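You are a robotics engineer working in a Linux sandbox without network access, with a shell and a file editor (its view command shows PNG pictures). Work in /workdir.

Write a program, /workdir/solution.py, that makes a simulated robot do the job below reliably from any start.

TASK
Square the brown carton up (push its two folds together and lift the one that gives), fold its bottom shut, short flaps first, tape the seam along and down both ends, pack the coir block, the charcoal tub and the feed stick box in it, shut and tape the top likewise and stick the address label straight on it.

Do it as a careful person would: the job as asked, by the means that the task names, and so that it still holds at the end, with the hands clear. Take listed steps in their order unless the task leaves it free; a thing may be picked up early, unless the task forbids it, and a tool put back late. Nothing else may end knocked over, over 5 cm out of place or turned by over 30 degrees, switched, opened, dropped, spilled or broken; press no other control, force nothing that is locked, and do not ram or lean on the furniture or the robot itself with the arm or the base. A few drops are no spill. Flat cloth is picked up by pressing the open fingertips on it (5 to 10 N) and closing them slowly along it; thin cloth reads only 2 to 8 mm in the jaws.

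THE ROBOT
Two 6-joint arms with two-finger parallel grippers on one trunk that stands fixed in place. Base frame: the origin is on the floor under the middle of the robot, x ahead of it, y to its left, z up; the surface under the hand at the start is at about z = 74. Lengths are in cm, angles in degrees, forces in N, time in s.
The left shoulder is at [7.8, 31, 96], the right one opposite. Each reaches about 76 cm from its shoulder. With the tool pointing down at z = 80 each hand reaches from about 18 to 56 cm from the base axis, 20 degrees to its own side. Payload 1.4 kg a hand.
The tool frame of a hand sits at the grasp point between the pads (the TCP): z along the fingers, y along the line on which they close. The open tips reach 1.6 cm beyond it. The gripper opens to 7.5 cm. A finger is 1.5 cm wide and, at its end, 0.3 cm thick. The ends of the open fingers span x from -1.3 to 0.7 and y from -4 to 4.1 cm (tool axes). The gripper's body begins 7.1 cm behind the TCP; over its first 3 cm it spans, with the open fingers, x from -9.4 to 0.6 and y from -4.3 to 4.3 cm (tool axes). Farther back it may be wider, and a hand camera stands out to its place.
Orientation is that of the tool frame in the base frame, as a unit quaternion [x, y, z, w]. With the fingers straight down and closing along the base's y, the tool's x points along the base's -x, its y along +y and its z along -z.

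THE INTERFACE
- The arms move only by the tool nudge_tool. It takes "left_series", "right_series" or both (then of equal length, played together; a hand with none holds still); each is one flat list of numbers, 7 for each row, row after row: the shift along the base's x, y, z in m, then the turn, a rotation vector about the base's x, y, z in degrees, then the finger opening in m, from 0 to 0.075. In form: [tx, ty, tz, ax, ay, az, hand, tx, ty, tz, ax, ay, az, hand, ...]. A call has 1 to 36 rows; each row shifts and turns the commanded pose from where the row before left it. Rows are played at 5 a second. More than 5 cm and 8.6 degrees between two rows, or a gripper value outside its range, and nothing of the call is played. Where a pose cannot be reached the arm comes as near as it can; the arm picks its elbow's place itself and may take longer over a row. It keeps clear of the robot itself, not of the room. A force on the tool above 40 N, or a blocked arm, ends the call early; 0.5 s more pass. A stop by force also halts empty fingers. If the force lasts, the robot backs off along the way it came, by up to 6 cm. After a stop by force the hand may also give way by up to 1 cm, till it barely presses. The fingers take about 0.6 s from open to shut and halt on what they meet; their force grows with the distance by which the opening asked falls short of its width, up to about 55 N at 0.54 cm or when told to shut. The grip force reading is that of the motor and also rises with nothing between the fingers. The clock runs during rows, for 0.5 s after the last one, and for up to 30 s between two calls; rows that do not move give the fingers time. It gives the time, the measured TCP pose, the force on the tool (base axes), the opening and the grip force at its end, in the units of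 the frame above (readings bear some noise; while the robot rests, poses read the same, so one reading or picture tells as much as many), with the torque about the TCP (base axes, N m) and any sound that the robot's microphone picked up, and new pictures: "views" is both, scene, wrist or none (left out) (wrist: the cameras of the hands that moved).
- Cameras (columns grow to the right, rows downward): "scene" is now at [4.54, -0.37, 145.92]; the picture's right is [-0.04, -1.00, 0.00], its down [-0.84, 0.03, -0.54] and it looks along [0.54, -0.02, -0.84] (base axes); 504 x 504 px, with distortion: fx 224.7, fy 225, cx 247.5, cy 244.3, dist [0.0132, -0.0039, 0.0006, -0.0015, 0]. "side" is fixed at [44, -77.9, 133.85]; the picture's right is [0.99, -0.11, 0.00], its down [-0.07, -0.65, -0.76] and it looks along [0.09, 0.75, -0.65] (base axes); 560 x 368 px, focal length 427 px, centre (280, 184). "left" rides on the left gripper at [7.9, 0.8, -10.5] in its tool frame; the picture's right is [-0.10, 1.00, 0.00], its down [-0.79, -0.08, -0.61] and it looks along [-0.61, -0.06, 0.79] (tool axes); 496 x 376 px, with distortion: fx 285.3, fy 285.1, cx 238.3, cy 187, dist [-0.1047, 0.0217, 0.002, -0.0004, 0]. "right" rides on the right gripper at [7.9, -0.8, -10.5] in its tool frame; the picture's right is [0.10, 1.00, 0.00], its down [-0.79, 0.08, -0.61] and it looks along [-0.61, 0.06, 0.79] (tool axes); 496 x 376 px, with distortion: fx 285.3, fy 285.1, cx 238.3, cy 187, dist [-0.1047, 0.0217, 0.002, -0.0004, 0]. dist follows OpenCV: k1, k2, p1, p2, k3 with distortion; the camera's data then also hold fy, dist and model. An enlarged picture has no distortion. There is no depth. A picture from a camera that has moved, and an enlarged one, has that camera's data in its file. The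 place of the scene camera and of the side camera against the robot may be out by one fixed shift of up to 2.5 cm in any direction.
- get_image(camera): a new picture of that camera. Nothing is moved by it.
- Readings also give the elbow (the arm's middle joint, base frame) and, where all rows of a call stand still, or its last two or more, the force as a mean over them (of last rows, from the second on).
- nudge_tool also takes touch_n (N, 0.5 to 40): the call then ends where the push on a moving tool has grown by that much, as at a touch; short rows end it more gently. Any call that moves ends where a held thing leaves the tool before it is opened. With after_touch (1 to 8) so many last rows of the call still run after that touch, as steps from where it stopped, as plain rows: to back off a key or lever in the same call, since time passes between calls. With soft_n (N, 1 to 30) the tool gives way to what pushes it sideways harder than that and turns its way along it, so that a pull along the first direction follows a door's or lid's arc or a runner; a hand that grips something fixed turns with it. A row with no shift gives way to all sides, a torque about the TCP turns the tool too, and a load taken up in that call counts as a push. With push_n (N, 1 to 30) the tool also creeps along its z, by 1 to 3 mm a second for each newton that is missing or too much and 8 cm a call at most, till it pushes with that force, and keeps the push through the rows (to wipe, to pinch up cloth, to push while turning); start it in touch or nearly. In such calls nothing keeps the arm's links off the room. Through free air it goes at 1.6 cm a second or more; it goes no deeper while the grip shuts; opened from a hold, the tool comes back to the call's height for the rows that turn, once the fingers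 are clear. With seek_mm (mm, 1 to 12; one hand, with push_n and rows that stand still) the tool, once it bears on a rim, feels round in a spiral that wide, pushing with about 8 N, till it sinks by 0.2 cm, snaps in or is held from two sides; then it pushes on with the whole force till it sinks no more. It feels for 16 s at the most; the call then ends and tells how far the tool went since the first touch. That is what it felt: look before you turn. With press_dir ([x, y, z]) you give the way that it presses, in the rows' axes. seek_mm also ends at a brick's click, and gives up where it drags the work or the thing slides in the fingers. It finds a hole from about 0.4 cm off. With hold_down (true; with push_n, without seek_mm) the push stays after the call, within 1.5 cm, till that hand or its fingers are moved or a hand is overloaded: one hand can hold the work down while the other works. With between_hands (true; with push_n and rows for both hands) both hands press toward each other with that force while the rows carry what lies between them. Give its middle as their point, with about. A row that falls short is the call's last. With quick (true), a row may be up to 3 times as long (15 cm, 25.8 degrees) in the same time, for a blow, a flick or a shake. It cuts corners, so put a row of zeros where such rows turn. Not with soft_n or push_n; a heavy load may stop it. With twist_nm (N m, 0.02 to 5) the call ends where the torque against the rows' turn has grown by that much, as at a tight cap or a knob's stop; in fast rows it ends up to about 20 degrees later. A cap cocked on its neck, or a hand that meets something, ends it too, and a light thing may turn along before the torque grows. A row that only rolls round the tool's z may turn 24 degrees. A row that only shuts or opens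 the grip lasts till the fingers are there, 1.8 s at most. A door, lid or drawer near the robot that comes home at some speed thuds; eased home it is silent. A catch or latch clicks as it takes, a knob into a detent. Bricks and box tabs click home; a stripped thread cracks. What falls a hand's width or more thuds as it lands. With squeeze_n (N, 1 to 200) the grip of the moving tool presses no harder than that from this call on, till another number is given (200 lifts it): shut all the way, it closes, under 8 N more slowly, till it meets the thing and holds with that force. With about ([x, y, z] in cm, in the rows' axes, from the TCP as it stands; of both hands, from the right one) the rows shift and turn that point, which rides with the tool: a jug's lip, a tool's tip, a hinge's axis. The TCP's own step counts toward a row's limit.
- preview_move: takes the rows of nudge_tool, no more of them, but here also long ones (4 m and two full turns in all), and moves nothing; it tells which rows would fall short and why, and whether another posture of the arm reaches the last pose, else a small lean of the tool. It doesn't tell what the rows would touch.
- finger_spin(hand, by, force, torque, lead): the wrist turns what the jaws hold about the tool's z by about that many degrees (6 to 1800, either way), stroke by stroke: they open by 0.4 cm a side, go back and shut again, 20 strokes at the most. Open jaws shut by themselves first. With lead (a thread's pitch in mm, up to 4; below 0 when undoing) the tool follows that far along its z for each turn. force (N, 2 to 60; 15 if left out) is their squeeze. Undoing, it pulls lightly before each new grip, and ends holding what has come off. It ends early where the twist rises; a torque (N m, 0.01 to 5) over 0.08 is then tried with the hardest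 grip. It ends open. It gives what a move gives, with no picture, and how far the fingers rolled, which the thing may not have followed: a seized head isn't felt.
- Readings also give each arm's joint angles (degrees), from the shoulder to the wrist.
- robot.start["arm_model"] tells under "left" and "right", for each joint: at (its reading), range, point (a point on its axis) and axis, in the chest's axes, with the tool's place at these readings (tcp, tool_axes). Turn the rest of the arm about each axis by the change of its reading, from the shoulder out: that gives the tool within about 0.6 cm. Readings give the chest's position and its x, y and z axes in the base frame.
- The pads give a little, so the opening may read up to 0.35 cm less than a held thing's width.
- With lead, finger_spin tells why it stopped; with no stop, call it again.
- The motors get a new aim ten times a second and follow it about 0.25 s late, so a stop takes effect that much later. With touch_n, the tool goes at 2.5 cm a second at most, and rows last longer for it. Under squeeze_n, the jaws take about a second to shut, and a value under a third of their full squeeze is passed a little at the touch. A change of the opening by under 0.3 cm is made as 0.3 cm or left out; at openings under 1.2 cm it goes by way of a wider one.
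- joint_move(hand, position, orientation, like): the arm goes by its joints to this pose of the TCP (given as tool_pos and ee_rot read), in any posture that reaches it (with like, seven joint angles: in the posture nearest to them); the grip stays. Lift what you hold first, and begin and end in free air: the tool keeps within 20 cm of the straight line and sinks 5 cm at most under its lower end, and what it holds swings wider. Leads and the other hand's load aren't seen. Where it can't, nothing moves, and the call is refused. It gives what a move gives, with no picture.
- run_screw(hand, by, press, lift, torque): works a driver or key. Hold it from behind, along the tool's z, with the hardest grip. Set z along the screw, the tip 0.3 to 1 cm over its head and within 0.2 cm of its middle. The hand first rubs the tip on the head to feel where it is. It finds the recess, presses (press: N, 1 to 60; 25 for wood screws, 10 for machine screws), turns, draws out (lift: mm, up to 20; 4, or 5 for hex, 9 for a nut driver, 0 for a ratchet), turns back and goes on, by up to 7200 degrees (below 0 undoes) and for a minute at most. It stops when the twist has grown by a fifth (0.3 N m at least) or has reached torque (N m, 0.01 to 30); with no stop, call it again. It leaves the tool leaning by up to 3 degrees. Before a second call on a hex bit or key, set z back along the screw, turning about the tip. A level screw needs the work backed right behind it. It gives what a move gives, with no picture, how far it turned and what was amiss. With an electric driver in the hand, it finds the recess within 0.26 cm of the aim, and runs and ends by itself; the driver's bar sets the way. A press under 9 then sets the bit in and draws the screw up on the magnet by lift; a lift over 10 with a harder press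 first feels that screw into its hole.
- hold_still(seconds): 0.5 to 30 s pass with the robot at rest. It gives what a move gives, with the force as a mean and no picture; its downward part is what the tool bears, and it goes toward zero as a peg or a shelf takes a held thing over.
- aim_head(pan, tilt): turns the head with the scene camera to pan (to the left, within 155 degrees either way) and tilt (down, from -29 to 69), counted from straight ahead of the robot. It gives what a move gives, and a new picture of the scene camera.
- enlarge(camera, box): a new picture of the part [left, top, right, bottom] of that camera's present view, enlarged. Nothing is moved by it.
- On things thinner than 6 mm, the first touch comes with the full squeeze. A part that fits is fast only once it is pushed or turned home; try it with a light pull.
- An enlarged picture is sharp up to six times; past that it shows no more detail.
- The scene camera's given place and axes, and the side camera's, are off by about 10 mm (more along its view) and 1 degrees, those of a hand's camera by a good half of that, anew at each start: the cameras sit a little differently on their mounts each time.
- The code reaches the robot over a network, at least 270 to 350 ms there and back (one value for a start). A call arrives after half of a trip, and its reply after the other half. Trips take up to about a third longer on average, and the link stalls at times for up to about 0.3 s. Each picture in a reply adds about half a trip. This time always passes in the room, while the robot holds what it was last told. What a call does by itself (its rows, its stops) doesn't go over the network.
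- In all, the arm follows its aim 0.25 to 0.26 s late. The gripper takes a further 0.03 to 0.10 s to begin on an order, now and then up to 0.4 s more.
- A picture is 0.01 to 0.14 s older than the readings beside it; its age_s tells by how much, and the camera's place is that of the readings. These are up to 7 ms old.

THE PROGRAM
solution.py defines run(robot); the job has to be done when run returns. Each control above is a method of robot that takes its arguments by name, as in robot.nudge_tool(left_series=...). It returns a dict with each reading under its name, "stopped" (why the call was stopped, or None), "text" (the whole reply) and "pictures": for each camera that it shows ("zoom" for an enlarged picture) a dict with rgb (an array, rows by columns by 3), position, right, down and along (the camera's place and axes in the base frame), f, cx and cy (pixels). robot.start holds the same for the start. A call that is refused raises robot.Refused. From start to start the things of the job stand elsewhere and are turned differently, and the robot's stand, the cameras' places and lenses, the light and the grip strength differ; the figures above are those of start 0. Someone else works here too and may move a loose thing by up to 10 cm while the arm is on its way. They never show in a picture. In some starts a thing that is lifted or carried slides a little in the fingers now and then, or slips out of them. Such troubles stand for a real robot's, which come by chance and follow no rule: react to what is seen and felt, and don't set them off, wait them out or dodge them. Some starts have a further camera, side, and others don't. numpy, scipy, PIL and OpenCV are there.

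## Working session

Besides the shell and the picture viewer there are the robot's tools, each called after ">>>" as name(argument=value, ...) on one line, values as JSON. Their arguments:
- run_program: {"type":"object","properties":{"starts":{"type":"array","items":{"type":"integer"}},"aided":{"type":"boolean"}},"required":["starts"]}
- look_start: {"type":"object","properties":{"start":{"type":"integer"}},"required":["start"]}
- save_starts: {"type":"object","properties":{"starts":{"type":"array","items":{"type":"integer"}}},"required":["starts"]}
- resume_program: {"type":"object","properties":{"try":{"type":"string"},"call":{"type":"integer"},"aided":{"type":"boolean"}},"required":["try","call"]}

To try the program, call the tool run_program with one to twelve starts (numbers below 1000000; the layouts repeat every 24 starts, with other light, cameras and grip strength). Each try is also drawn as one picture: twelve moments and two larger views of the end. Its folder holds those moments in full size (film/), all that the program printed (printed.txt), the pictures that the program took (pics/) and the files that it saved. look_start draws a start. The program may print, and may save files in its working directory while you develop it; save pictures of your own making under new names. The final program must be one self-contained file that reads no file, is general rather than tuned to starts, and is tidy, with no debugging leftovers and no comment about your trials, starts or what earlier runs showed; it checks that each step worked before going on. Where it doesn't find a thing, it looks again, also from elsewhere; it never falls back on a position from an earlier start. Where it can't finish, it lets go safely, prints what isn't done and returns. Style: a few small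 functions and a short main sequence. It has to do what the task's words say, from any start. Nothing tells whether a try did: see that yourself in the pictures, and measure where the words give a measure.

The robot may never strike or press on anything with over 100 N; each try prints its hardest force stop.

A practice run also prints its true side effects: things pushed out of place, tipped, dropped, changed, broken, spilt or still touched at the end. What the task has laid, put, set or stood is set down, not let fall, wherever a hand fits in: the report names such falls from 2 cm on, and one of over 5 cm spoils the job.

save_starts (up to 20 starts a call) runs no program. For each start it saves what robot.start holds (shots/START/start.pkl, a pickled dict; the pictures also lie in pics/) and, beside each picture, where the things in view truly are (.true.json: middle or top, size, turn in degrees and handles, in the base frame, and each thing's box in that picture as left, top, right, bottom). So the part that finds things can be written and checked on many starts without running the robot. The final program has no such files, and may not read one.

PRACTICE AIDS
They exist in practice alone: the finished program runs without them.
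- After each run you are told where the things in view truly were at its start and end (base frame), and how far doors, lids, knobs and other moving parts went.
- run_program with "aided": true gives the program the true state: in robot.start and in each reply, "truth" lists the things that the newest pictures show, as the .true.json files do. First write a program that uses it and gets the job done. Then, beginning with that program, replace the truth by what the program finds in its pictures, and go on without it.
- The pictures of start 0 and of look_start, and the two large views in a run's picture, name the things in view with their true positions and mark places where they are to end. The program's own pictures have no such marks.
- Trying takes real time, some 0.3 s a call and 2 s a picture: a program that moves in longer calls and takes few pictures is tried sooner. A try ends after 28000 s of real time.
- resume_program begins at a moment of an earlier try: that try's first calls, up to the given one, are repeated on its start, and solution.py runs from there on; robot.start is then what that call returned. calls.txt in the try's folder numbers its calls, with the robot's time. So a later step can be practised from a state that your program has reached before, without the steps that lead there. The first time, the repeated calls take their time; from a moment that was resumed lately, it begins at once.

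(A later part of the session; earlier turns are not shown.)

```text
truly, at the start (base frame, cm): brown carton middle [38.1, -12.9, 74.2], turned -97.0 degrees; coir block middle [34.0, 3.0, 75.8], turned -2.0 degrees; brown carton inside top [33.7, -12.4, 81.8], turned -97.0 degrees; charcoal tub middle [32.6, 13.4, 76.8], turned -83.0 degrees; feed stick box middle [46.1, 5.8, 75.5], turned -90.0 degrees; address label middle [55.9, 6.2, 81.5], turned -116.0 degrees; brown carton left bottom flap middle [30.1, -8.4, 74.8], turned to 0.0 degrees (shut 90.0, open 0.0); brown carton front bottom flap middle [29.3, -11.8, 74.2], turned to 0.0 degrees (shut 90.0, open 0.0); brown carton left wall middle [38.5, -9.5, 74.8], turned to 2.0 degrees (shut 90.0, open 0.0); brown carton back bottom flap middle [27.4, -26.7, 75.1], turned to 0.0 degrees (shut 90.0, open 0.0); brown carton back wall middle [36.2, -27.8, 75.1], turned to 178.0 degrees (shut 90.0, open 0.0); brown carton left top flap middle [46.9, -10.5, 74.8], turned to 0.0 degrees (shut 90.0, open 0.0); brown carton front top flap middle [46.9, -14.1, 74.2], turned to 0.0 degrees (shut 90.0, open 0.0); brown carton back top flap middle [45.0, -28.9, 75.1], turned to 0.0 degrees (shut 90.0, open 0.0); label feeder middle [58.2, 5.0, 77.7], turned -116.0 degrees; green tape gun middle [45.7, -46.8, 76.9], turned 6.0 degrees
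truly, at the end (base frame, cm): brown carton middle [51.8, -24.3, 79.2], turned -67.0 degrees; coir block middle [49.3, -26.3, 76.5], turned -68.0 degrees; brown carton inside top [44.7, -27.3, 74.8], turned -67.0 degrees; charcoal tub middle [43.2, -26.8, 77.1], turned 45.0 degrees; feed stick box middle [45.8, -33.6, 76.2], turned -69.0 degrees; address label middle [55.9, 6.2, 81.5], turned -116.0 degrees; brown carton left top flap middle [41.8, -20.6, 83.9], turned to 90.9 degrees (shut 90.0, open 0.0); brown carton left wall middle [40.3, -17.1, 79.2], turned to 89.9 degrees (shut 90.0, open 0.0); green tape gun middle [54.1, -50.8, 89.4], turned 116.0 degrees; brown carton left bottom flap middle [41.8, -20.6, 74.5], turned to 89.7 degrees (shut 90.0, open 0.0); brown carton back top flap middle [41.1, -28.9, 84.3], turned to 90.2 degrees (shut 90.0, open 0.0); brown carton front top flap middle [48.3, -25.8, 84.3], turned to 90.3 degrees (shut 90.0, open 0.0); brown carton back wall middle [37.6, -30.4, 79.2], turned to 90.1 degrees (shut 90.0, open 0.0); brown carton back bottom flap middle [41.1, -28.9, 74.2], turned to 90.0 degrees (shut 90.0, open 0.0); brown carton front bottom flap middle [48.3, -25.8, 74.2], turned to 90.0 degrees (shut 90.0, open 0.0); brown carton right top flap middle [47.6, -34.1, 83.9], turned to 90.1 degrees (shut 90.0, open 0.0)
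truly, parts that move: brown carton left bottom flap turns from 90 (shut) to 0 (open) degrees: 0 at the start, 0 to 147.1 on the way, 89.7 at the end; brown carton front bottom flap turns from 90 (shut) to 0 (open) degrees: 0 at the start, -2.4 to 90.4 on the way, 90 at the end; brown carton left wall turns from 90 (shut) to 0 (open) degrees: 2 at the start, 2 to 135 on the way, 89.9 at the end; brown carton back bottom flap turns from 90 (shut) to 0 (open) degrees: 0 at the start, -16.5 to 90.3 on the way, 90 at the end; brown carton back wall turns from 90 (shut) to 0 (open) degrees: 178 at the start, 45 to 178 on the way, 90.1 at the end; brown carton left top flap turns from 90 (shut) to 0 (open) degrees: 0 at the start, 0 to 149.8 on the way, 90.9 at the end; brown carton front top flap turns from 90 (shut) to 0 (open) degrees: 0 at the start, -0.7 to 90.4 on the way, 90.3 at the end; brown carton back top flap turns from 90 (shut) to 0 (open) degrees: 0 at the start, -2.3 to 90.4 on the way, 90.2 at the end
step 13 FAILED Failed('gave up') troubles 6 real 5365

start 11: the program ran to its end; ended at 1949 s after 559 calls; force stops 0; side effects: none; picture: runs/084_start11/film.png
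truly, at the start (base frame, cm): brown carton middle [37.3, -18.7, 74.2], turned -81.0 degrees; coir block middle [40.1, -0.9, 75.8], turned -3.0 degrees; brown carton inside top [32.9, -19.4, 81.8], turned -81.0 degrees; charcoal tub middle [29.0, 4.2, 76.8], turned -21.0 degrees; feed stick box middle [41.3, 8.9, 75.5], turned -36.0 degrees; address label middle [56.0, 2.8, 81.5], turned -110.0 degrees; brown carton left wall middle [36.7, -15.2, 74.8], turned to 2.0 degrees (shut 90.0, open 0.0); brown carton front bottom flap middle [28.5, -20.1, 74.2], turned to 0.0 degrees (shut 90.0, open 0.0); brown carton left bottom flap middle [28.4, -16.6, 74.8], turned to 0.0 degrees (shut 90.0, open 0.0); brown carton back wall middle [39.7, -33.5, 75.1], turned to 178.0 degrees (shut 90.0, open 0.0); brown carton front top flap middle [46.1, -17.3, 74.2], turned to 0.0 degrees (shut 90.0, open 0.0); brown carton left top flap middle [45.1, -13.9, 74.8], turned to 0.0 degrees (shut 90.0, open 0.0); brown carton back bottom flap middle [30.9, -34.9, 75.1], turned to 0.0 degrees (shut 90.0, open 0.0); brown carton back top flap middle [48.5, -32.1, 75.1], turned to 0.0 degrees (shut 90.0, open 0.0); label feeder middle [58.5, 1.9, 77.7], turned -110.0 degrees; green tape gun middle [45.2, -59.7, 76.9], turned 5.0 degrees
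truly, at the end (base frame, cm): brown carton middle [49.6, -21.5, 79.2], turned -59.0 degrees; coir block middle [48.1, -24.4, 76.4], turned -60.0 degrees; brown carton inside top [43.1, -25.5, 74.8], turned -59.0 degrees; charcoal tub middle [41.8, -25.2, 77.1], turned -23.0 degrees; feed stick box middle [45.0, -31.6, 76.2], turned -59.0 degrees; address label middle [46.0, -23.0, 84.5], turned -148.0 degrees; green tape gun middle [44.5, -59.9, 76.9], turned 4.0 degrees; brown carton back wall middle [36.7, -29.8, 79.2], turned to 91.6 degrees (shut 90.0, open 0.0); brown carton back top flap middle [40.0, -27.9, 84.3], turned to 90.2 degrees (shut 90.0, open 0.0); brown carton right top flap middle [46.9, -32.0, 83.9], turned to 90.0 degrees (shut 90.0, open 0.0); brown carton right wall middle [48.9, -35.3, 79.2], turned to 88.4 degrees (shut 90.0, open 0.0); brown carton back bottom flap middle [40.0, -27.9, 74.2], turned to 90.0 degrees (shut 90.0, open 0.0); brown carton left top flap middle [39.4, -19.3, 83.9], turned to 90.0 degrees (shut 90.0, open 0.0); brown carton front top flap middle [46.4, -23.5, 84.3], turned to 90.3 degrees (shut 90.0, open 0.0)
truly, parts that move: brown carton left wall turns from 90 (shut) to 0 (open) degrees: 2 at the start, 2 to 135 on the way, 88.4 at the end; brown carton front bottom flap turns from 90 (shut) to 0 (open) degrees: 0 at the start, -2.7 to 90.3 on the way, 90 at the end; brown carton left bottom flap turns from 90 (shut) to 0 (open) degrees: 0 at the start, 0 to 149.3 on the way, 89.7 at the end; brown carton back wall turns from 90 (shut) to 0 (open) degrees: 178 at the start, 45 to 178 on the way, 91.6 at the end; brown carton front top flap turns from 90 (shut) to 0 (open) degrees: 0 at the start, -2.3 to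 90.3 on the way, 90.3 at the end; brown carton left top flap turns from 90 (shut) to 0 (open) degrees: 0 at the start, 0 to 148.1 on the way, 90 at the end; brown carton back bottom flap turns from 90 (shut) to 0 (open) degrees: 0 at the start, -18.3 to 90.4 on the way, 90 at the end; brown carton back top flap turns from 90 (shut) to 0 (open) degrees: 0 at the start, -1.8 to 90.3 on the way, 90.2 at the end
step 16 ok troubles 1 real 3296

start 12: the program ran to its end; ended at 1969 s after 614 calls; force stops 0; side effects: none; picture: runs/084_start12/film.png
truly, at the start (base frame, cm): brown carton middle [49.6, -8.8, 74.2], turned -120.0 degrees; coir block middle [37.0, 11.8, 75.8], turned -161.0 degrees; brown carton inside top [45.7, -6.6, 81.8], turned -120.0 degrees; charcoal tub middle [35.7, 21.2, 76.8], turned -146.0 degrees; feed stick box middle [49.6, 18.5, 75.5], turned 111.0 degrees; address label middle [61.0, 14.3, 81.5], turned -111.0 degrees; brown carton back bottom flap middle [34.5, -17.4, 75.1], turned to 0.0 degrees (shut 90.0, open 0.0); brown carton front bottom flap middle [41.9, -4.4, 74.2], turned to 0.0 degrees (shut 90.0, open 0.0); brown carton back wall middle [42.2, -21.8, 75.1], turned to 178.0 degrees (shut 90.0, open 0.0); brown carton left bottom flap middle [44.0, -1.5, 74.8], turned to 0.0 degrees (shut 90.0, open 0.0); brown carton left wall middle [51.3, -5.7, 74.8], turned to 2.0 degrees (shut 90.0, open 0.0); brown carton back top flap middle [49.9, -26.2, 75.1], turned to 0.0 degrees (shut 90.0, open 0.0); brown carton front top flap middle [57.3, -13.2, 74.2], turned to 0.0 degrees (shut 90.0, open 0.0); brown carton left top flap middle [58.7, -9.9, 74.8], turned to 0.0 degrees (shut 90.0, open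 0.0); label feeder middle [63.4, 13.4, 77.7], turned -111.0 degrees; green tape gun middle [50.2, -45.0, 76.9], turned 13.0 degrees
truly, at the end (base frame, cm): brown carton middle [53.7, -5.3, 79.2], turned -41.0 degrees; coir block middle [52.1, -7.6, 76.5], turned 138.0 degrees; brown carton inside top [48.6, -11.1, 74.8], turned -41.0 degrees; charcoal tub middle [47.5, -11.7, 77.1], turned -145.0 degrees; feed stick box middle [53.1, -16.1, 76.2], turned 141.0 degrees; address label middle [50.9, -7.9, 84.5], turned -132.0 degrees; green tape gun middle [50.2, -45.0, 76.9], turned 13.0 degrees
truly, parts that move: brown carton back bottom flap turns from 90 (shut) to 0 (open) degrees: 0 at the start, -16.7 to 90.3 on the way, 90 at the end; brown carton front bottom flap turns from 90 (shut) to 0 (open) degrees: 0 at the start, -3.8 to 90.3 on the way, 90 at the end; brown carton back wall turns from 90 (shut) to 0 (open) degrees: 178 at the start, 45 to 178 on the way, 92.6 at the end; brown carton left bottom flap turns from 90 (shut) to 0 (open) degrees: 0 at the start, -0.4 to 147.6 on the way, 89.7 at the end; brown carton left wall turns from 90 (shut) to 0 (open) degrees: 2 at the start, 2 to 135 on the way, 87.4 at the end; brown carton back top flap turns from 90 (shut) to 0 (open) degrees: 0 at the start, -0.1 to 90.3 on the way, 90.2 at the end; brown carton front top flap turns from 90 (shut) to 0 (open) degrees: 0 at the start, -1 to 90.3 on the way, 90.3 at the end; brown carton left top flap turns from 90 (shut) to 0 (open) degrees: 0 at the start, 0 to 148.5 on the way, 90 at the end
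step 16 ok troubles 2 real 3316

start 13: the program ran to its end; ended at 1910 s after 568 calls; force stops 0; side effects: none; picture: runs/084_start13/film.png
truly, at the start (base frame, cm): brown carton middle [29.4, -17.4, 74.2], turned -80.0 degrees; coir block middle [27.7, 9.2, 75.8], turned -64.0 degrees; brown carton inside top [25.0, -18.1, 81.8], turned -80.0 degrees; charcoal tub middle [43.9, 0.4, 76.8], turned 34.0 degrees; feed stick box middle [40.2, 11.3, 75.5], turned 119.0 degrees; address label middle [53.6, 7.9, 81.5], turned -96.0 degrees; brown carton back wall middle [31.9, -32.2, 75.1], turned to 178.0 degrees (shut 90.0, open 0.0); brown carton left wall middle [28.8, -13.9, 74.8], turned to 2.0 degrees (shut 90.0, open 0.0); brown carton back top flap middle [40.7, -30.7, 75.1], turned to 0.0 degrees (shut 90.0, open 0.0); brown carton front top flap middle [38.2, -15.9, 74.2], turned to 0.0 degrees (shut 90.0, open 0.0); brown carton left top flap middle [37.2, -12.5, 74.8], turned to 0.0 degrees (shut 90.0, open 0.0); brown carton right wall middle [32.5, -35.6, 74.4], turned to 2.0 degrees (shut 90.0, open 0.0); brown carton back bottom flap middle [23.1, -33.6, 75.1], turned to 0.0 degrees (shut 90.0, open 0.0); brown carton front bottom flap middle [20.7, -18.8, 74.2], turned to 0.0 degrees (shut 90.0, open 0.0); brown carton left bottom flap middle [20.5, -15.3, 74.8], turned to 0.0 degrees (shut 90.0, open 0.0); brown carton right top flap middle [40.9, -34.2, 74.4], turned to -0.0 degrees (shut 90.0, open 0.0)
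truly, at the end (base frame, cm): brown carton middle [49.6, -19.1, 79.2], turned -60.0 degrees; coir block middle [47.5, -21.6, 76.5], turned 119.0 degrees; brown carton inside top [43.0, -23.0, 74.8], turned -60.0 degrees; charcoal tub middle [41.6, -23.3, 77.1], turned 172.0 degrees; feed stick box middle [44.8, -29.3, 76.2], turned 118.0 degrees; address label middle [45.8, -20.8, 84.5], turned -149.0 degrees; green tape gun middle [39.1, -52.8, 76.9], turned -3.0 degrees; brown carton back wall middle [36.4, -26.9, 79.2], turned to 90.2 degrees (shut 90.0, open 0.0); brown carton back top flap middle [39.7, -25.0, 84.3], turned to 90.2 degrees (shut 90.0, open 0.0); brown carton right top flap middle [46.7, -29.4, 83.9], turned to 90.0 degrees (shut 90.0, open 0.0); brown carton right wall middle [48.6, -32.7, 79.2], turned to 89.8 degrees (shut 90.0, open 0.0)
truly, parts that move: brown carton back wall turns from 90 (shut) to 0 (open) degrees: 178 at the start, 45 to 178 on the way, 90.2 at the end; brown carton left wall turns from 90 (shut) to 0 (open) degrees: 2 at the start, 2 to 135 on the way, 89.8 at the end; brown carton back top flap turns from 90 (shut) to 0 (open) degrees: 0 at the start, -1.5 to 90.3 on the way, 90.2 at the end; brown carton front top flap turns from 90 (shut) to 0 (open) degrees: 0 at the start, -1 to 90.3 on the way, 90.3 at the end; brown carton left top flap turns from 90 (shut) to 0 (open) degrees: 0 at the start, 0 to 145.3 on the way, 90 at the end; brown carton right wall turns from 90 (shut) to 0 (open) degrees: 2 at the start, 2 to 135 on the way, 89.8 at the end; brown carton back bottom flap turns from 90 (shut) to 0 (open) degrees: 0 at the start, -18.6 to 90.4 on the way, 90 at the end; brown carton front bottom flap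 turns from 90 (shut) to 0 (open) degrees: 0 at the start, -2.1 to 90.3 on the way, 90 at the end
step 16 ok troubles 1 real 3338

start 14: the program ran to its end; ended at 2174 s after 720 calls; force stops 0; side effects: swap gun is still touched; picture: runs/084_start14/film.png
truly, at the start (base frame, cm): brown carton middle [38.9, -15.9, 74.2], turned -70.0 degrees; coir block middle [31.7, 2.8, 75.8], turned 160.0 degrees; brown carton inside top [34.7, -17.4, 81.8], turned -70.0 degrees; charcoal tub middle [32.5, 16.0, 76.8], turned 10.0 degrees; feed stick box middle [45.1, 11.5, 75.5], turned -94.0 degrees; address label middle [57.8, 9.7, 81.5], turned -88.0 degrees; brown carton left wall middle [37.7, -12.6, 74.8], turned to 2.0 degrees (shut 90.0, open 0.0); brown carton left bottom flap middle [29.7, -15.5, 74.8], turned to 0.0 degrees (shut 90.0, open 0.0); brown carton front bottom flap middle [30.6, -18.9, 74.2], turned to 0.0 degrees (shut 90.0, open 0.0); brown carton left top flap middle [45.7, -9.7, 74.8], turned to 0.0 degrees (shut 90.0, open 0.0); brown carton front top flap middle [47.2, -12.8, 74.2], turned to 0.0 degrees (shut 90.0, open 0.0); brown carton back wall middle [44.0, -30.0, 75.1], turned to 178.0 degrees (shut 90.0, open 0.0); brown carton back bottom flap middle [35.7, -33.0, 75.1], turned to 0.0 degrees (shut 90.0, open 0.0); brown carton back top flap middle [52.4, -26.9, 75.1], turned to 0.0 degrees (shut 90.0, open 0.0); label feeder middle [60.4, 9.8, 77.7], turned -88.0 degrees; green tape gun middle [45.3, -52.0, 76.9], turned 8.0 degrees
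truly, at the end (base frame, cm): coir block middle [48.5, -21.2, 76.5], turned 122.0 degrees; brown carton inside top [43.7, -22.5, 74.8], turned -59.0 degrees; charcoal tub middle [42.3, -22.5, 77.2], turned 2.0 degrees; feed stick box middle [45.8, -28.5, 76.2], turned 118.0 degrees; address label middle [57.8, 9.7, 81.5], turned -88.0 degrees; green tape gun middle [41.1, -62.0, 76.9], turned 31.0 degrees; brown carton right wall middle [49.4, -32.2, 79.2], turned to 89.7 degrees (shut 90.0, open 0.0); yellow cloth middle [74.8, -55.2, 76.5], its own corners [[81.6, -48.8, 74.1], [76.1, -57.2, 74.1], [66.6, -68.4, 74.1], [70.9, -45.9, 74.4]], 25% lying open; brown carton right top flap middle [47.5, -28.9, 83.9], turned to 90.5 degrees (shut 90.0, open 0.0); brown carton back wall middle [37.1, -26.5, 79.2], turned to 90.3 degrees (shut 90.0, open 0.0); brown carton back bottom flap middle [40.4, -24.6, 74.2], turned to 90.0 degrees (shut 90.0, open 0.0); brown carton back top flap middle [40.4, -24.6, 84.3], turned to 90.3 degrees (shut 90.0, open 0.0)
truly, parts that move: brown carton left wall turns from 90 (shut) to 0 (open) degrees: 2 at the start, 2 to 135 on the way, 89.7 at the end; brown carton left bottom flap turns from 90 (shut) to 0 (open) degrees: 0 at the start, 0 to 149.7 on the way, 89.7 at the end; brown carton front bottom flap turns from 90 (shut) to 0 (open) degrees: 0 at the start, -3.7 to 90.3 on the way, 90 at the end; brown carton left top flap turns from 90 (shut) to 0 (open) degrees: 0 at the start, 0 to 149.7 on the way, 90.9 at the end; brown carton front top flap turns from 90 (shut) to 0 (open) degrees: 0 at the start, -1.9 to 90.4 on the way, 90.4 at the end; brown carton back wall turns from 90 (shut) to 0 (open) degrees: 178 at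 the start, 45 to 178 on the way, 90.3 at the end; brown carton back bottom flap turns from 90 (shut) to 0 (open) degrees: 0 at the start, -19.8 to 90.4 on the way, 90 at the end; brown carton back top flap turns from 90 (shut) to 0 (open) degrees: 0 at the start, -2.9 to 90.4 on the way, 90.3 at the end
step 14 FAILED Failed('gave up') troubles 8 real 3668

start 15: the program ran to its end; ended at 2306 s after 767 calls; force stops 0; side effects: none; picture: runs/084_start15/film.png
truly, at the start (base frame, cm): brown carton middle [43.0, -9.5, 74.2], turned -90.0 degrees; coir block middle [34.0, 8.0, 75.8], turned -2.0 degrees; brown carton inside top [38.5, -9.5, 81.8], turned -90.0 degrees; charcoal tub middle [30.6, 17.8, 76.8], turned 121.0 degrees; feed stick box middle [45.0, 12.5, 75.5], turned -94.0 degrees; address label middle [54.5, 12.0, 81.5], turned -90.0 degrees; brown carton front bottom flap middle [34.1, -9.5, 74.2], turned to 0.0 degrees (shut 90.0, open 0.0); brown carton left bottom flap middle [34.5, -6.0, 74.8], turned to 0.0 degrees (shut 90.0, open 0.0); brown carton back bottom flap middle [34.1, -24.5, 75.1], turned to 0.0 degrees (shut 90.0, open 0.0); brown carton left wall middle [43.0, -6.0, 74.8], turned to 2.0 degrees (shut 90.0, open 0.0); brown carton right bottom flap middle [34.5, -28.0, 74.4], turned to -0.0 degrees (shut 90.0, open 0.0); brown carton back wall middle [43.0, -24.5, 75.1], turned to 178.0 degrees (shut 90.0, open 0.0); brown carton right wall middle [43.0, -28.0, 74.4], turned to 2.0 degrees (shut 90.0, open 0.0); brown carton left top flap middle [51.5, -6.0, 74.8], turned to 0.0 degrees (shut 90.0, open 0.0); brown carton front top flap middle [51.9, -9.5, 74.2], turned to 0.0 degrees (shut 90.0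, open 0.0); label feeder middle [57.1, 12.0, 77.7], turned -90.0 degrees
truly, at the end (base frame, cm): brown carton middle [50.4, -18.3, 79.2], turned -61.0 degrees; coir block middle [48.2, -20.1, 76.5], turned -61.0 degrees; brown carton inside top [43.7, -22.1, 74.8], turned -61.0 degrees; charcoal tub middle [42.3, -22.0, 77.1], turned -115.0 degrees; feed stick box middle [45.5, -28.7, 76.2], turned -61.0 degrees; address label middle [46.6, -20.4, 84.5], turned -151.0 degrees; green tape gun middle [44.1, -45.5, 76.9], turned 3.0 degrees; brown carton back wall middle [37.3, -26.4, 79.2], turned to 92.4 degrees (shut 90.0, open 0.0); brown carton back top flap middle [40.6, -24.5, 84.3], turned to 90.2 degrees (shut 90.0, open 0.0); brown carton right top flap middle [47.3, -28.8, 83.9], turned to 90.0 degrees (shut 90.0, open 0.0); brown carton right wall middle [49.3, -32.1, 79.2], turned to 87.6 degrees (shut 90.0, open 0.0)
truly, parts that move: brown carton front bottom flap turns from 90 (shut) to 0 (open) degrees: 0 at the start, -1.9 to 90.3 on the way, 90 at the end; brown carton left bottom flap turns from 90 (shut) to 0 (open) degrees: 0 at the start, 0 to 149.2 on the way, 89.7 at the end; brown carton back bottom flap turns from 90 (shut) to 0 (open) degrees: 0 at the start, -17.8 to 90.4 on the way, 90 at the end; brown carton left wall turns from 90 (shut) to 0 (open) degrees: 2 at the start, 2 to 135 on the way, 87.6 at the end; brown carton right bottom flap turns from 90 (shut) to 0 (open) degrees: -0 at the start, -1.9 to 151.4 on the way, 89.7 at the end; brown carton back wall turns from 90 (shut) to 0 (open) degrees: 178 at the start, 45 to 178 on the way, 92.4 at the end; brown carton right wall turns from 90 (shut) to 0 (open) degrees: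 2 at the start, 2 to 135 on the way, 87.6 at the end; brown carton left top flap turns from 90 (shut) to 0 (open) degrees: 0 at the start, 0 to 149.9 on the way, 90.9 at the end
step 16 ok troubles 4 real 3953

start 16: the program ran to its end; ended at 635 s after 196 calls; force stops 0; side effects: none; picture: runs/084_start16/film.png
truly, at the start (base frame, cm): coir block middle [46.0, 2.6, 75.8], turned 176.0 degrees; brown carton inside top [44.4, -16.8, 81.8], turned -80.0 degrees; charcoal tub middle [43.9, 12.5, 76.8], turned 49.0 degrees; feed stick box middle [56.4, 12.0, 75.5], turned 99.0 degrees; address label middle [66.7, 5.4, 81.5], turned -97.0 degrees; brown carton left bottom flap middle [39.8, -14.1, 74.8], turned to 0.0 degrees (shut 90.0, open 0.0); brown carton front bottom flap middle [40.1, -17.6, 74.2], turned to 0.0 degrees (shut 90.0, open 0.0); brown carton left wall middle [48.2, -12.5, 74.8], turned to 2.0 degrees (shut 90.0, open 0.0); brown carton back bottom flap middle [42.8, -32.3, 75.1], turned to 0.0 degrees (shut 90.0, open 0.0); brown carton back wall middle [51.5, -30.7, 75.1], turned to 178.0 degrees (shut 90.0, open 0.0); brown carton left top flap middle [56.5, -11.0, 74.8], turned to 0.0 degrees (shut 90.0, open 0.0); brown carton front top flap middle [57.6, -14.4, 74.2], turned to 0.0 degrees (shut 90.0, open 0.0); brown carton back top flap middle [60.3, -29.1, 75.1], turned to 0.0 degrees (shut 90.0, open 0.0); green tape gun middle [54.7, -48.6, 76.9], turned 19.0 degrees
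truly, at the end (base frame, cm): brown carton middle [38.8, -24.2, 86.6], turned -71.0 degrees; coir block middle [46.0, 2.6, 75.8], turned 176.0 degrees; brown carton inside top [46.1, -21.7, 91.1], turned -71.0 degrees; charcoal tub middle [43.9, 12.5, 76.8], turned 49.0 degrees; feed stick box middle [56.4, 12.0, 75.5], turned 99.0 degrees; address label middle [66.7, 5.4, 81.5], turned -97.0 degrees; brown carton left bottom flap middle [43.2, -13.5, 94.6], turned to 31.5 degrees (shut 90.0, open 0.0); brown carton left wall middle [42.7, -11.6, 86.6], turned to 86.1 degrees (shut 90.0, open 0.0); brown carton front bottom flap middle [38.7, -24.2, 95.5], turned to -1.5 degrees (shut 90.0, open 0.0); brown carton back bottom flap middle [54.0, -20.1, 95.5], turned to -5.8 degrees (shut 90.0, open 0.0); brown carton back wall middle [53.7, -20.2, 86.6], turned to 93.9 degrees (shut 90.0, open 0.0); brown carton left top flap middle [42.7, -11.6, 78.2], turned to -0.1 degrees (shut 90.0, open 0.0); brown carton right bottom flap middle [49.5, -31.6, 94.9], turned to 19.7 degrees (shut 90.0, open 0.0); brown carton front top flap middle [38.8, -24.2, 77.8], turned to 0.1 degrees (shut 90.0, open 0.0); brown carton back top flap middle [53.6, -20.2, 77.8], turned to 1.0 degrees (shut 90.0, open 0.0); brown carton right wall middle [49.8, -32.8, 86.6], turned to 86.1 degrees (shut 90.0, open 0.0)
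truly, parts that move: brown carton left bottom flap turns from 90 (shut) to 0 (open) degrees: 0 at the start, 0 to 57.8 on the way, 31.5 at the end; brown carton front bottom flap turns from 90 (shut) to 0 (open) degrees: 0 at the start, -1.9 to 0 on the way, -1.5 at the end; brown carton left wall turns from 90 (shut) to 0 (open) degrees: 2 at the start, 2 to 135 on the way, 86.1 at the end; brown carton back bottom flap turns from 90 (shut) to 0 (open) degrees: 0 at the start, -16.8 to 0 on the way, -5.8 at the end; brown carton back wall turns from 90 (shut) to 0 (open) degrees: 178 at the start, 45 to 178 on the way, 93.9 at the end; brown carton left top flap turns from 90 (shut) to 0 (open) degrees: 0 at the start, -0.1 to 0 on the way, -0.1 at the end; brown carton front top flap turns from 90 (shut) to 0 (open) degrees: 0 at the start, 0 to 3.4 on the way, 0.1 at the end; brown carton back top flap turns from 90 (shut) to 0 (open) degrees: 0 at the start, 0 to 1.8 on the way, 1 at the end
step 4 FAILED Failed('gave up') troubles 6 real 1238

start 17: the program ran to its end; ended at 2592 s after 860 calls; force stops 0; side effects: none; picture: runs/084_start17/film.png
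truly, at the start (base frame, cm): brown carton middle [33.4, -8.2, 74.2], turned -115.0 degrees; coir block middle [24.4, 11.3, 75.8], turned -155.0 degrees; brown carton inside top [29.4, -6.3, 81.8], turned -115.0 degrees; charcoal tub middle [22.7, 22.4, 76.8], turned -88.0 degrees; feed stick box middle [34.4, 12.4, 75.5], turned 88.0 degrees; address label middle [44.6, 15.0, 81.5], turned -68.0 degrees; label feeder middle [47.0, 15.9, 77.7], turned -68.0 degrees; brown carton front bottom flap middle [25.4, -4.4, 74.2], turned to 0.0 degrees (shut 90.0, open 0.0); brown carton left bottom flap middle [27.3, -1.4, 74.8], turned to 0.0 degrees (shut 90.0, open 0.0); brown carton left wall middle [34.9, -5.0, 74.8], turned to 2.0 degrees (shut 90.0, open 0.0); brown carton back bottom flap middle [19.0, -18.0, 75.1], turned to 0.0 degrees (shut 90.0, open 0.0); brown carton back wall middle [27.1, -21.8, 75.1], turned to 178.0 degrees (shut 90.0, open 0.0); brown carton left top flap middle [42.6, -8.6, 74.8], turned to 0.0 degrees (shut 90.0, open 0.0); brown carton front top flap middle [41.5, -12.0, 74.2], turned to 0.0 degrees (shut 90.0, open 0.0); brown carton back top flap middle [35.1, -25.5, 75.1], turned to 0.0 degrees (shut 90.0, open 0.0); green tape gun middle [32.4, -44.3, 76.9], turned 1.0 degrees
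truly, at the end (base frame, cm): brown carton middle [49.1, -16.4, 79.2], turned -65.0 degrees; coir block middle [46.7, -18.2, 76.5], turned -68.0 degrees; brown carton inside top [42.2, -19.6, 74.8], turned -65.0 degrees; charcoal tub middle [40.5, -19.6, 77.3], turned -136.0 degrees; feed stick box middle [43.5, -26.0, 76.2], turned -63.0 degrees; address label middle [45.0, -17.7, 84.5], turned -155.0 degrees; green tape gun middle [32.0, -43.7, 76.9], turned 2.0 degrees; label feeder middle [47.0, 15.9, 77.7], turned -68.0 degrees; brown carton back wall middle [35.5, -23.4, 79.2], turned to 92.5 degrees (shut 90.0, open 0.0); brown carton right top flap middle [45.2, -26.7, 83.9], turned to 90.0 degrees (shut 90.0, open 0.0); brown carton back top flap middle [38.9, -21.8, 84.3], turned to 90.2 degrees (shut 90.0, open 0.0); brown carton right wall middle [47.0, -30.1, 79.2], turned to 87.5 degrees (shut 90.0, open 0.0)
truly, parts that move: brown carton front bottom flap turns from 90 (shut) to 0 (open) degrees: 0 at the start, -3.2 to 90.4 on the way, 90 at the end; brown carton left bottom flap turns from 90 (shut) to 0 (open) degrees: 0 at the start, 0 to 148 on the way, 89.7 at the end; brown carton left wall turns from 90 (shut) to 0 (open) degrees: 2 at the start, 2 to 135 on the way, 87.5 at the end; brown carton back bottom flap turns from 90 (shut) to 0 (open) degrees: 0 at the start, -16.7 to 90.4 on the way, 90 at the end; brown carton back wall turns from 90 (shut) to 0 (open) degrees: 178 at the start, 45 to 178 on the way, 92.5 at the end; brown carton left top flap turns from 90 (shut) to 0 (open) degrees: 0 at the start, 0 to 147.8 on the way, 90 at the end; brown carton front top flap turns from 90 (shut) to 0 (open) degrees: 0 at the start,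 -0.6 to 90.3 on the way, 90.3 at the end; brown carton back top flap turns from 90 (shut) to 0 (open) degrees: 0 at the start, -3.9 to 90.3 on the way, 90.2 at the end
solution.py:2442: UserWarning: Optimal rotation is not uniquely or poorly defined for the given sets of vectors.
  R=Rotation.align_vectors(b-b.mean(0),a-a.mean(0))[0].as_matrix(); c.pose=Pose(b.mean(0)-R@a.mean(0),R); c.err=abs(c.pose@a-b).max(); return c
step 16 ok troubles 8 real 4333

start 18: the program ran to its end; ended at 1912 s after 600 calls; force stops 0; side effects: none; picture: runs/084_start18/film.png
truly, at the start (base frame, cm): brown carton middle [42.9, -15.6, 74.2], turned -64.0 degrees; coir block middle [34.7, 2.2, 75.8], turned -24.0 degrees; brown carton inside top [38.9, -17.6, 81.8], turned -64.0 degrees; charcoal tub middle [34.2, 13.3, 76.8], turned -113.0 degrees; feed stick box middle [46.4, 10.5, 75.5], turned -108.0 degrees; address label middle [57.1, 8.7, 81.5], turned -76.0 degrees; brown carton left bottom flap middle [33.7, -16.2, 74.8], turned to 0.0 degrees (shut 90.0, open 0.0); brown carton front bottom flap middle [34.9, -19.5, 74.2], turned to 0.0 degrees (shut 90.0, open 0.0); brown carton left wall middle [41.3, -12.5, 74.8], turned to 2.0 degrees (shut 90.0, open 0.0); brown carton back bottom flap middle [41.5, -33.0, 75.1], turned to 0.0 degrees (shut 90.0, open 0.0); brown carton left top flap middle [49.0, -8.7, 74.8], turned to 0.0 degrees (shut 90.0, open 0.0); brown carton front top flap middle [50.9, -11.7, 74.2], turned to 0.0 degrees (shut 90.0, open 0.0); brown carton back wall middle [49.5, -29.1, 75.1], turned to 178.0 degrees (shut 90.0, open 0.0); brown carton back top flap middle [57.5, -25.1, 75.1], turned to 0.0 degrees (shut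 90.0, open 0.0)
truly, at the end (base frame, cm): brown carton middle [50.6, -17.2, 79.2], turned -62.0 degrees; coir block middle [48.4, -19.4, 76.5], turned -64.0 degrees; brown carton inside top [43.8, -20.8, 74.8], turned -62.0 degrees; charcoal tub middle [42.3, -20.9, 77.1], turned -124.0 degrees; feed stick box middle [45.5, -27.3, 76.2], turned -62.0 degrees; address label middle [46.5, -19.0, 84.5], turned -151.0 degrees; green tape gun middle [42.1, -51.8, 76.9], turned 4.0 degrees; brown carton back wall middle [37.3, -25.0, 79.2], turned to 92.5 degrees (shut 90.0, open 0.0); brown carton back top flap middle [40.7, -23.2, 84.3], turned to 90.1 degrees (shut 90.0, open 0.0); brown carton right top flap middle [47.3, -27.7, 83.9], turned to 90.0 degrees (shut 90.0, open 0.0); brown carton right wall middle [49.2, -31.0, 79.2], turned to 87.5 degrees (shut 90.0, open 0.0)
truly, parts that move: brown carton left bottom flap turns from 90 (shut) to 0 (open) degrees: 0 at the start, 0 to 146.5 on the way, 89.7 at the end; brown carton front bottom flap turns from 90 (shut) to 0 (open) degrees: 0 at the start, -1.8 to 90.3 on the way, 90 at the end; brown carton left wall turns from 90 (shut) to 0 (open) degrees: 2 at the start, 2 to 135 on the way, 87.5 at the end; brown carton back bottom flap turns from 90 (shut) to 0 (open) degrees: 0 at the start, -18.2 to 90.4 on the way, 90 at the end; brown carton left top flap turns from 90 (shut) to 0 (open) degrees: 0 at the start, 0 to 150 on the way, 90.9 at the end; brown carton front top flap turns from 90 (shut) to 0 (open) degrees: 0 at the start, -1.4 to 90.4 on the way, 90.3 at the end; brown carton back wall turns from 90 (shut) to 0 (open) degrees: 178 at the start, 45 to 178 on the way, 92.5 at the end; brown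 carton back top flap turns from 90 (shut) to 0 (open) degrees: 0 at the start, -1.3 to 90.3 on the way, 90.1 at the end
step 16 ok troubles 1 real 3299
```

```bash
cd /workdir && for s in 6 8 9 10 11 12 13 14 15 16 17 18; do echo "== $s"; grep "Trouble\|strip\|   no \|JAM" runs/084_start$s/log.txt | cut -c1-130 | uniq -c | sed 's/^ *1 //; s/^ *//'; done
```

```text
== 6
JAM [array([-2.,  6.,  4.]), array([ 2., -7., 14.])]
Trouble: a move was stopped in row 18 (right hand): the force on the tool passed its limit at 44 N (the readings are from after th
Trouble: the tape gun did not get over the last edge.
Trouble: the right hand did not get where it was sent.
Trouble: the tape gun did not get over the last edge.
2 Trouble: a move was stopped in row 5 (right hand): the held thing left the tool.
Trouble: the tape gun did not get over the last edge.
== 8
strip  . [+0.7] . r r . . . r r . [+0.0] r [-0.0] rr [+0.1] r [+0.2] rr [+0.1] rr r . . . r r | r S .
Trouble: the tape has a gap.
5 Trouble: the left hand found no hold on the carton.
== 9
strip  . [-0.5] . r r . . . . r . [-0.2] r [+0.1] rr [+0.2] r [+0.0] rr [+0.0] rr . r . . r r | r S .
strip  . [-0.0] . r r . . r . r . [-0.2] r [+0.0] rr [+0.0] r [+0.2] r [+0.1] rrr . r . . r r | r S .
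2 Trouble: the hand met something on its way to the tape gun.
== 10
strip  . [+0.1] . r r . . . . r . [-0.1] rr [+0.0] rr [+0.1] r [+0.1] rr [+0.4] rr . r . . r r | r S .
no hold the carton (array([ 0.2, -0.6, -0.8]), array([-0.8, -0.5,  0.2])) 2 [-0.13  0.  ]
no hold the carton (array([ 0.2, -0.8, -0.5]), array([1. , 0.1, 0.2])) 2 [-0.19  0.  ]
Trouble: found no way to hold the carton.
no hold the carton (array([ 0.2, -0.4, -0.9]), array([ 0.6,  0.8, -0.2])) 7 [-0.01  0.  ]
no hold the carton (array([-0.1, -0.9, -0.3]), array([-0.8,  0.2, -0.5])) 7 [-0.03  9.  ]
Trouble: found no way to hold the carton.
no hold the carton (array([ 0.2, -0.7, -0.7]), array([-0.9,  0.1, -0.4])) 2 [-0.03  0.  ]
no hold the carton (array([-0.2, -0.7, -0.7]), array([ 0.5,  0.5, -0.7])) 7 [-0.03  0.  ]
Trouble: found no way to hold the carton.
no hold the carton (array([ 0. , -0.9, -0.5]), array([-0.3,  0.5, -0.8])) 2 [-0.  0.]
no hold the carton (array([ 0.2, -0.6, -0.8]), array([ 0.8,  0.5, -0.2])) 2 [-0.18  0.  ]
Trouble: found no way to hold the carton.
no hold the carton (array([ 0.2, -0.4, -0.9]), array([-0.6, -0.8,  0.2])) 7 [-0.02  0.  ]
no hold the carton (array([ 0. , -0.9, -0.5]), array([-0.3,  0.5, -0.8])) 2 [-0.28  0.  ]
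Trouble: found no way to hold the carton.
Trouble: a move was stopped in row 8 (left hand): the force on the tool passed its limit at 40 N (the readings are from after the 
== 11
strip  . [-0.8] . r . r . . . r . . [+0.2] r [-0.2] rr [+0.1] r [+0.0] rr [+0.2] rr . r . . r r | r S .
Trouble: the charcoal tub was not under the hand.
strip  . [-0.6] . r r . . r . r . . [-0.1] r [-0.0] rr [+0.0] r [-0.1] rr [+0.2] rr . r . . r r | r S .
== 12
strip  . [+0.4] . r r . r . . . r [-0.3] r [-0.2] rr [+0.2] r [+0.1] rr [+0.2] rr r . . . r r | r S .
2 Trouble: the feed stick box was not under the hand.
strip  . [+0.7] . r r . . r r . . [-0.5] r [+0.0] rr [+0.3] r [-0.0] rr [+0.1] rr . r . . r . | rSr S .
== 13
strip  . [-0.6] . r r . . . . r . . [-0.2] r [-0.2] rr [+0.0] r [-0.1] r [+0.1] rrr . . r . . r r | r S .
Trouble: the feed stick box was not under the hand.
strip  . [-0.7] . r r . r . . r . . [-0.1] r [-0.3] rr [+0.1] r [-0.1] rr [+0.0] rr . . . . . r r | r S .
== 14
Trouble: the tape gun did not get over the last edge.
strip  . [-0.9] . r . r . . . r . . [-0.1] r [-0.2] rr [-0.1] r [-0.1] rr [+0.2] rr . . . . r r | . rS .
strip  . [-1.0] . r . r . r . . . r [-0.2] rr [-0.0] rr [+0.1] r [+0.1] rr [-0.0] rr . . . . . . | . S .
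Trouble: the tape has a gap.
strip  . [-0.7] . r . r . r . . r . [-0.1] r [-0.1] rr [+0.1] r [-0.1] rr [+0.1] rr . . . . r r | r S .
3 Trouble: the hand met something on its way to the tape gun.
3 Trouble: the tape gun was not under the hand.
== 15
Trouble: a move was stopped in row 7 (right hand): the held thing left the tool.
strip  . [-0.5] . r r . . . . r . . [-0.3] r [-0.3] rr [+0.1] r [-0.0] rr [+0.1] rr r . . . r r | r S .
Trouble: a move was stopped in row 5 (left hand): the held thing left the tool.
strip  . [-0.5] . r r . . r . r . . [-0.2] r [-0.0] rr [+0.2] r [-0.1] rr [+0.3] rr r . . r r | rSr S .
Trouble: the tape does not hold the flaps.
strip  . [?] . r Sr . . . . . . . . [-0.1] Srr [-0.4] rr [+0.3] r [-0.1] rr [+0.4] rr . r . . r r | r S .
Trouble: the tape has a gap.
strip  . [-0.8] . r . . . . r . . r [-0.3] r [-0.1] rr [+0.2] r [+0.1] rr [+0.3] rr r . . r r | r S .
== 16
no push a flap in (array([ 0.6,  0.5, -0.7]), array([-0.8,  0.2, -0.6])) [-0.54 -0.34  0.08  1.88  2.5   2.22]
no push a flap in (array([ 0.6,  0.6, -0.5]), array([-0.5,  0.8,  0.4])) [-0.9  -0.73 -0.61 -0.42  1.38  1.47]
Trouble: found no way to push a flap in.
5 Trouble: the right hand did not get hold of the flap.
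== 17
3 Trouble: the hand met something on its way to the tape gun.
3 Trouble: the tape gun did not get over the last edge.
strip  . [-0.1] . r . . . r . r . [+0.3] r [-0.1] rr [+0.0] r [+0.2] rr [-0.3] rrr . . r . . r r | r S .
strip  . [+0.2] . r r . r . . r . [-0.3] r [+0.4] rr [-0.1] r [+0.2] rr [-0.2] rr . . r . . r r | r S .
2 Trouble: the hand met something on its way to the tape gun.
== 18
strip  . [-0.5] . r r . . . . . r . [-0.1] rr [-0.1] rr [-0.1] r [-0.2] rr [+0.2] rr . . . . r r | r S .
Trouble: a move was stopped in row 8 (right hand): the held thing left the tool.
strip  . [-0.4] . r r . . r . r . . [-0.1] r [-0.1] rr [+0.0] r [+0.1] r [-0.1] rrr . . . . r r | r S .
```

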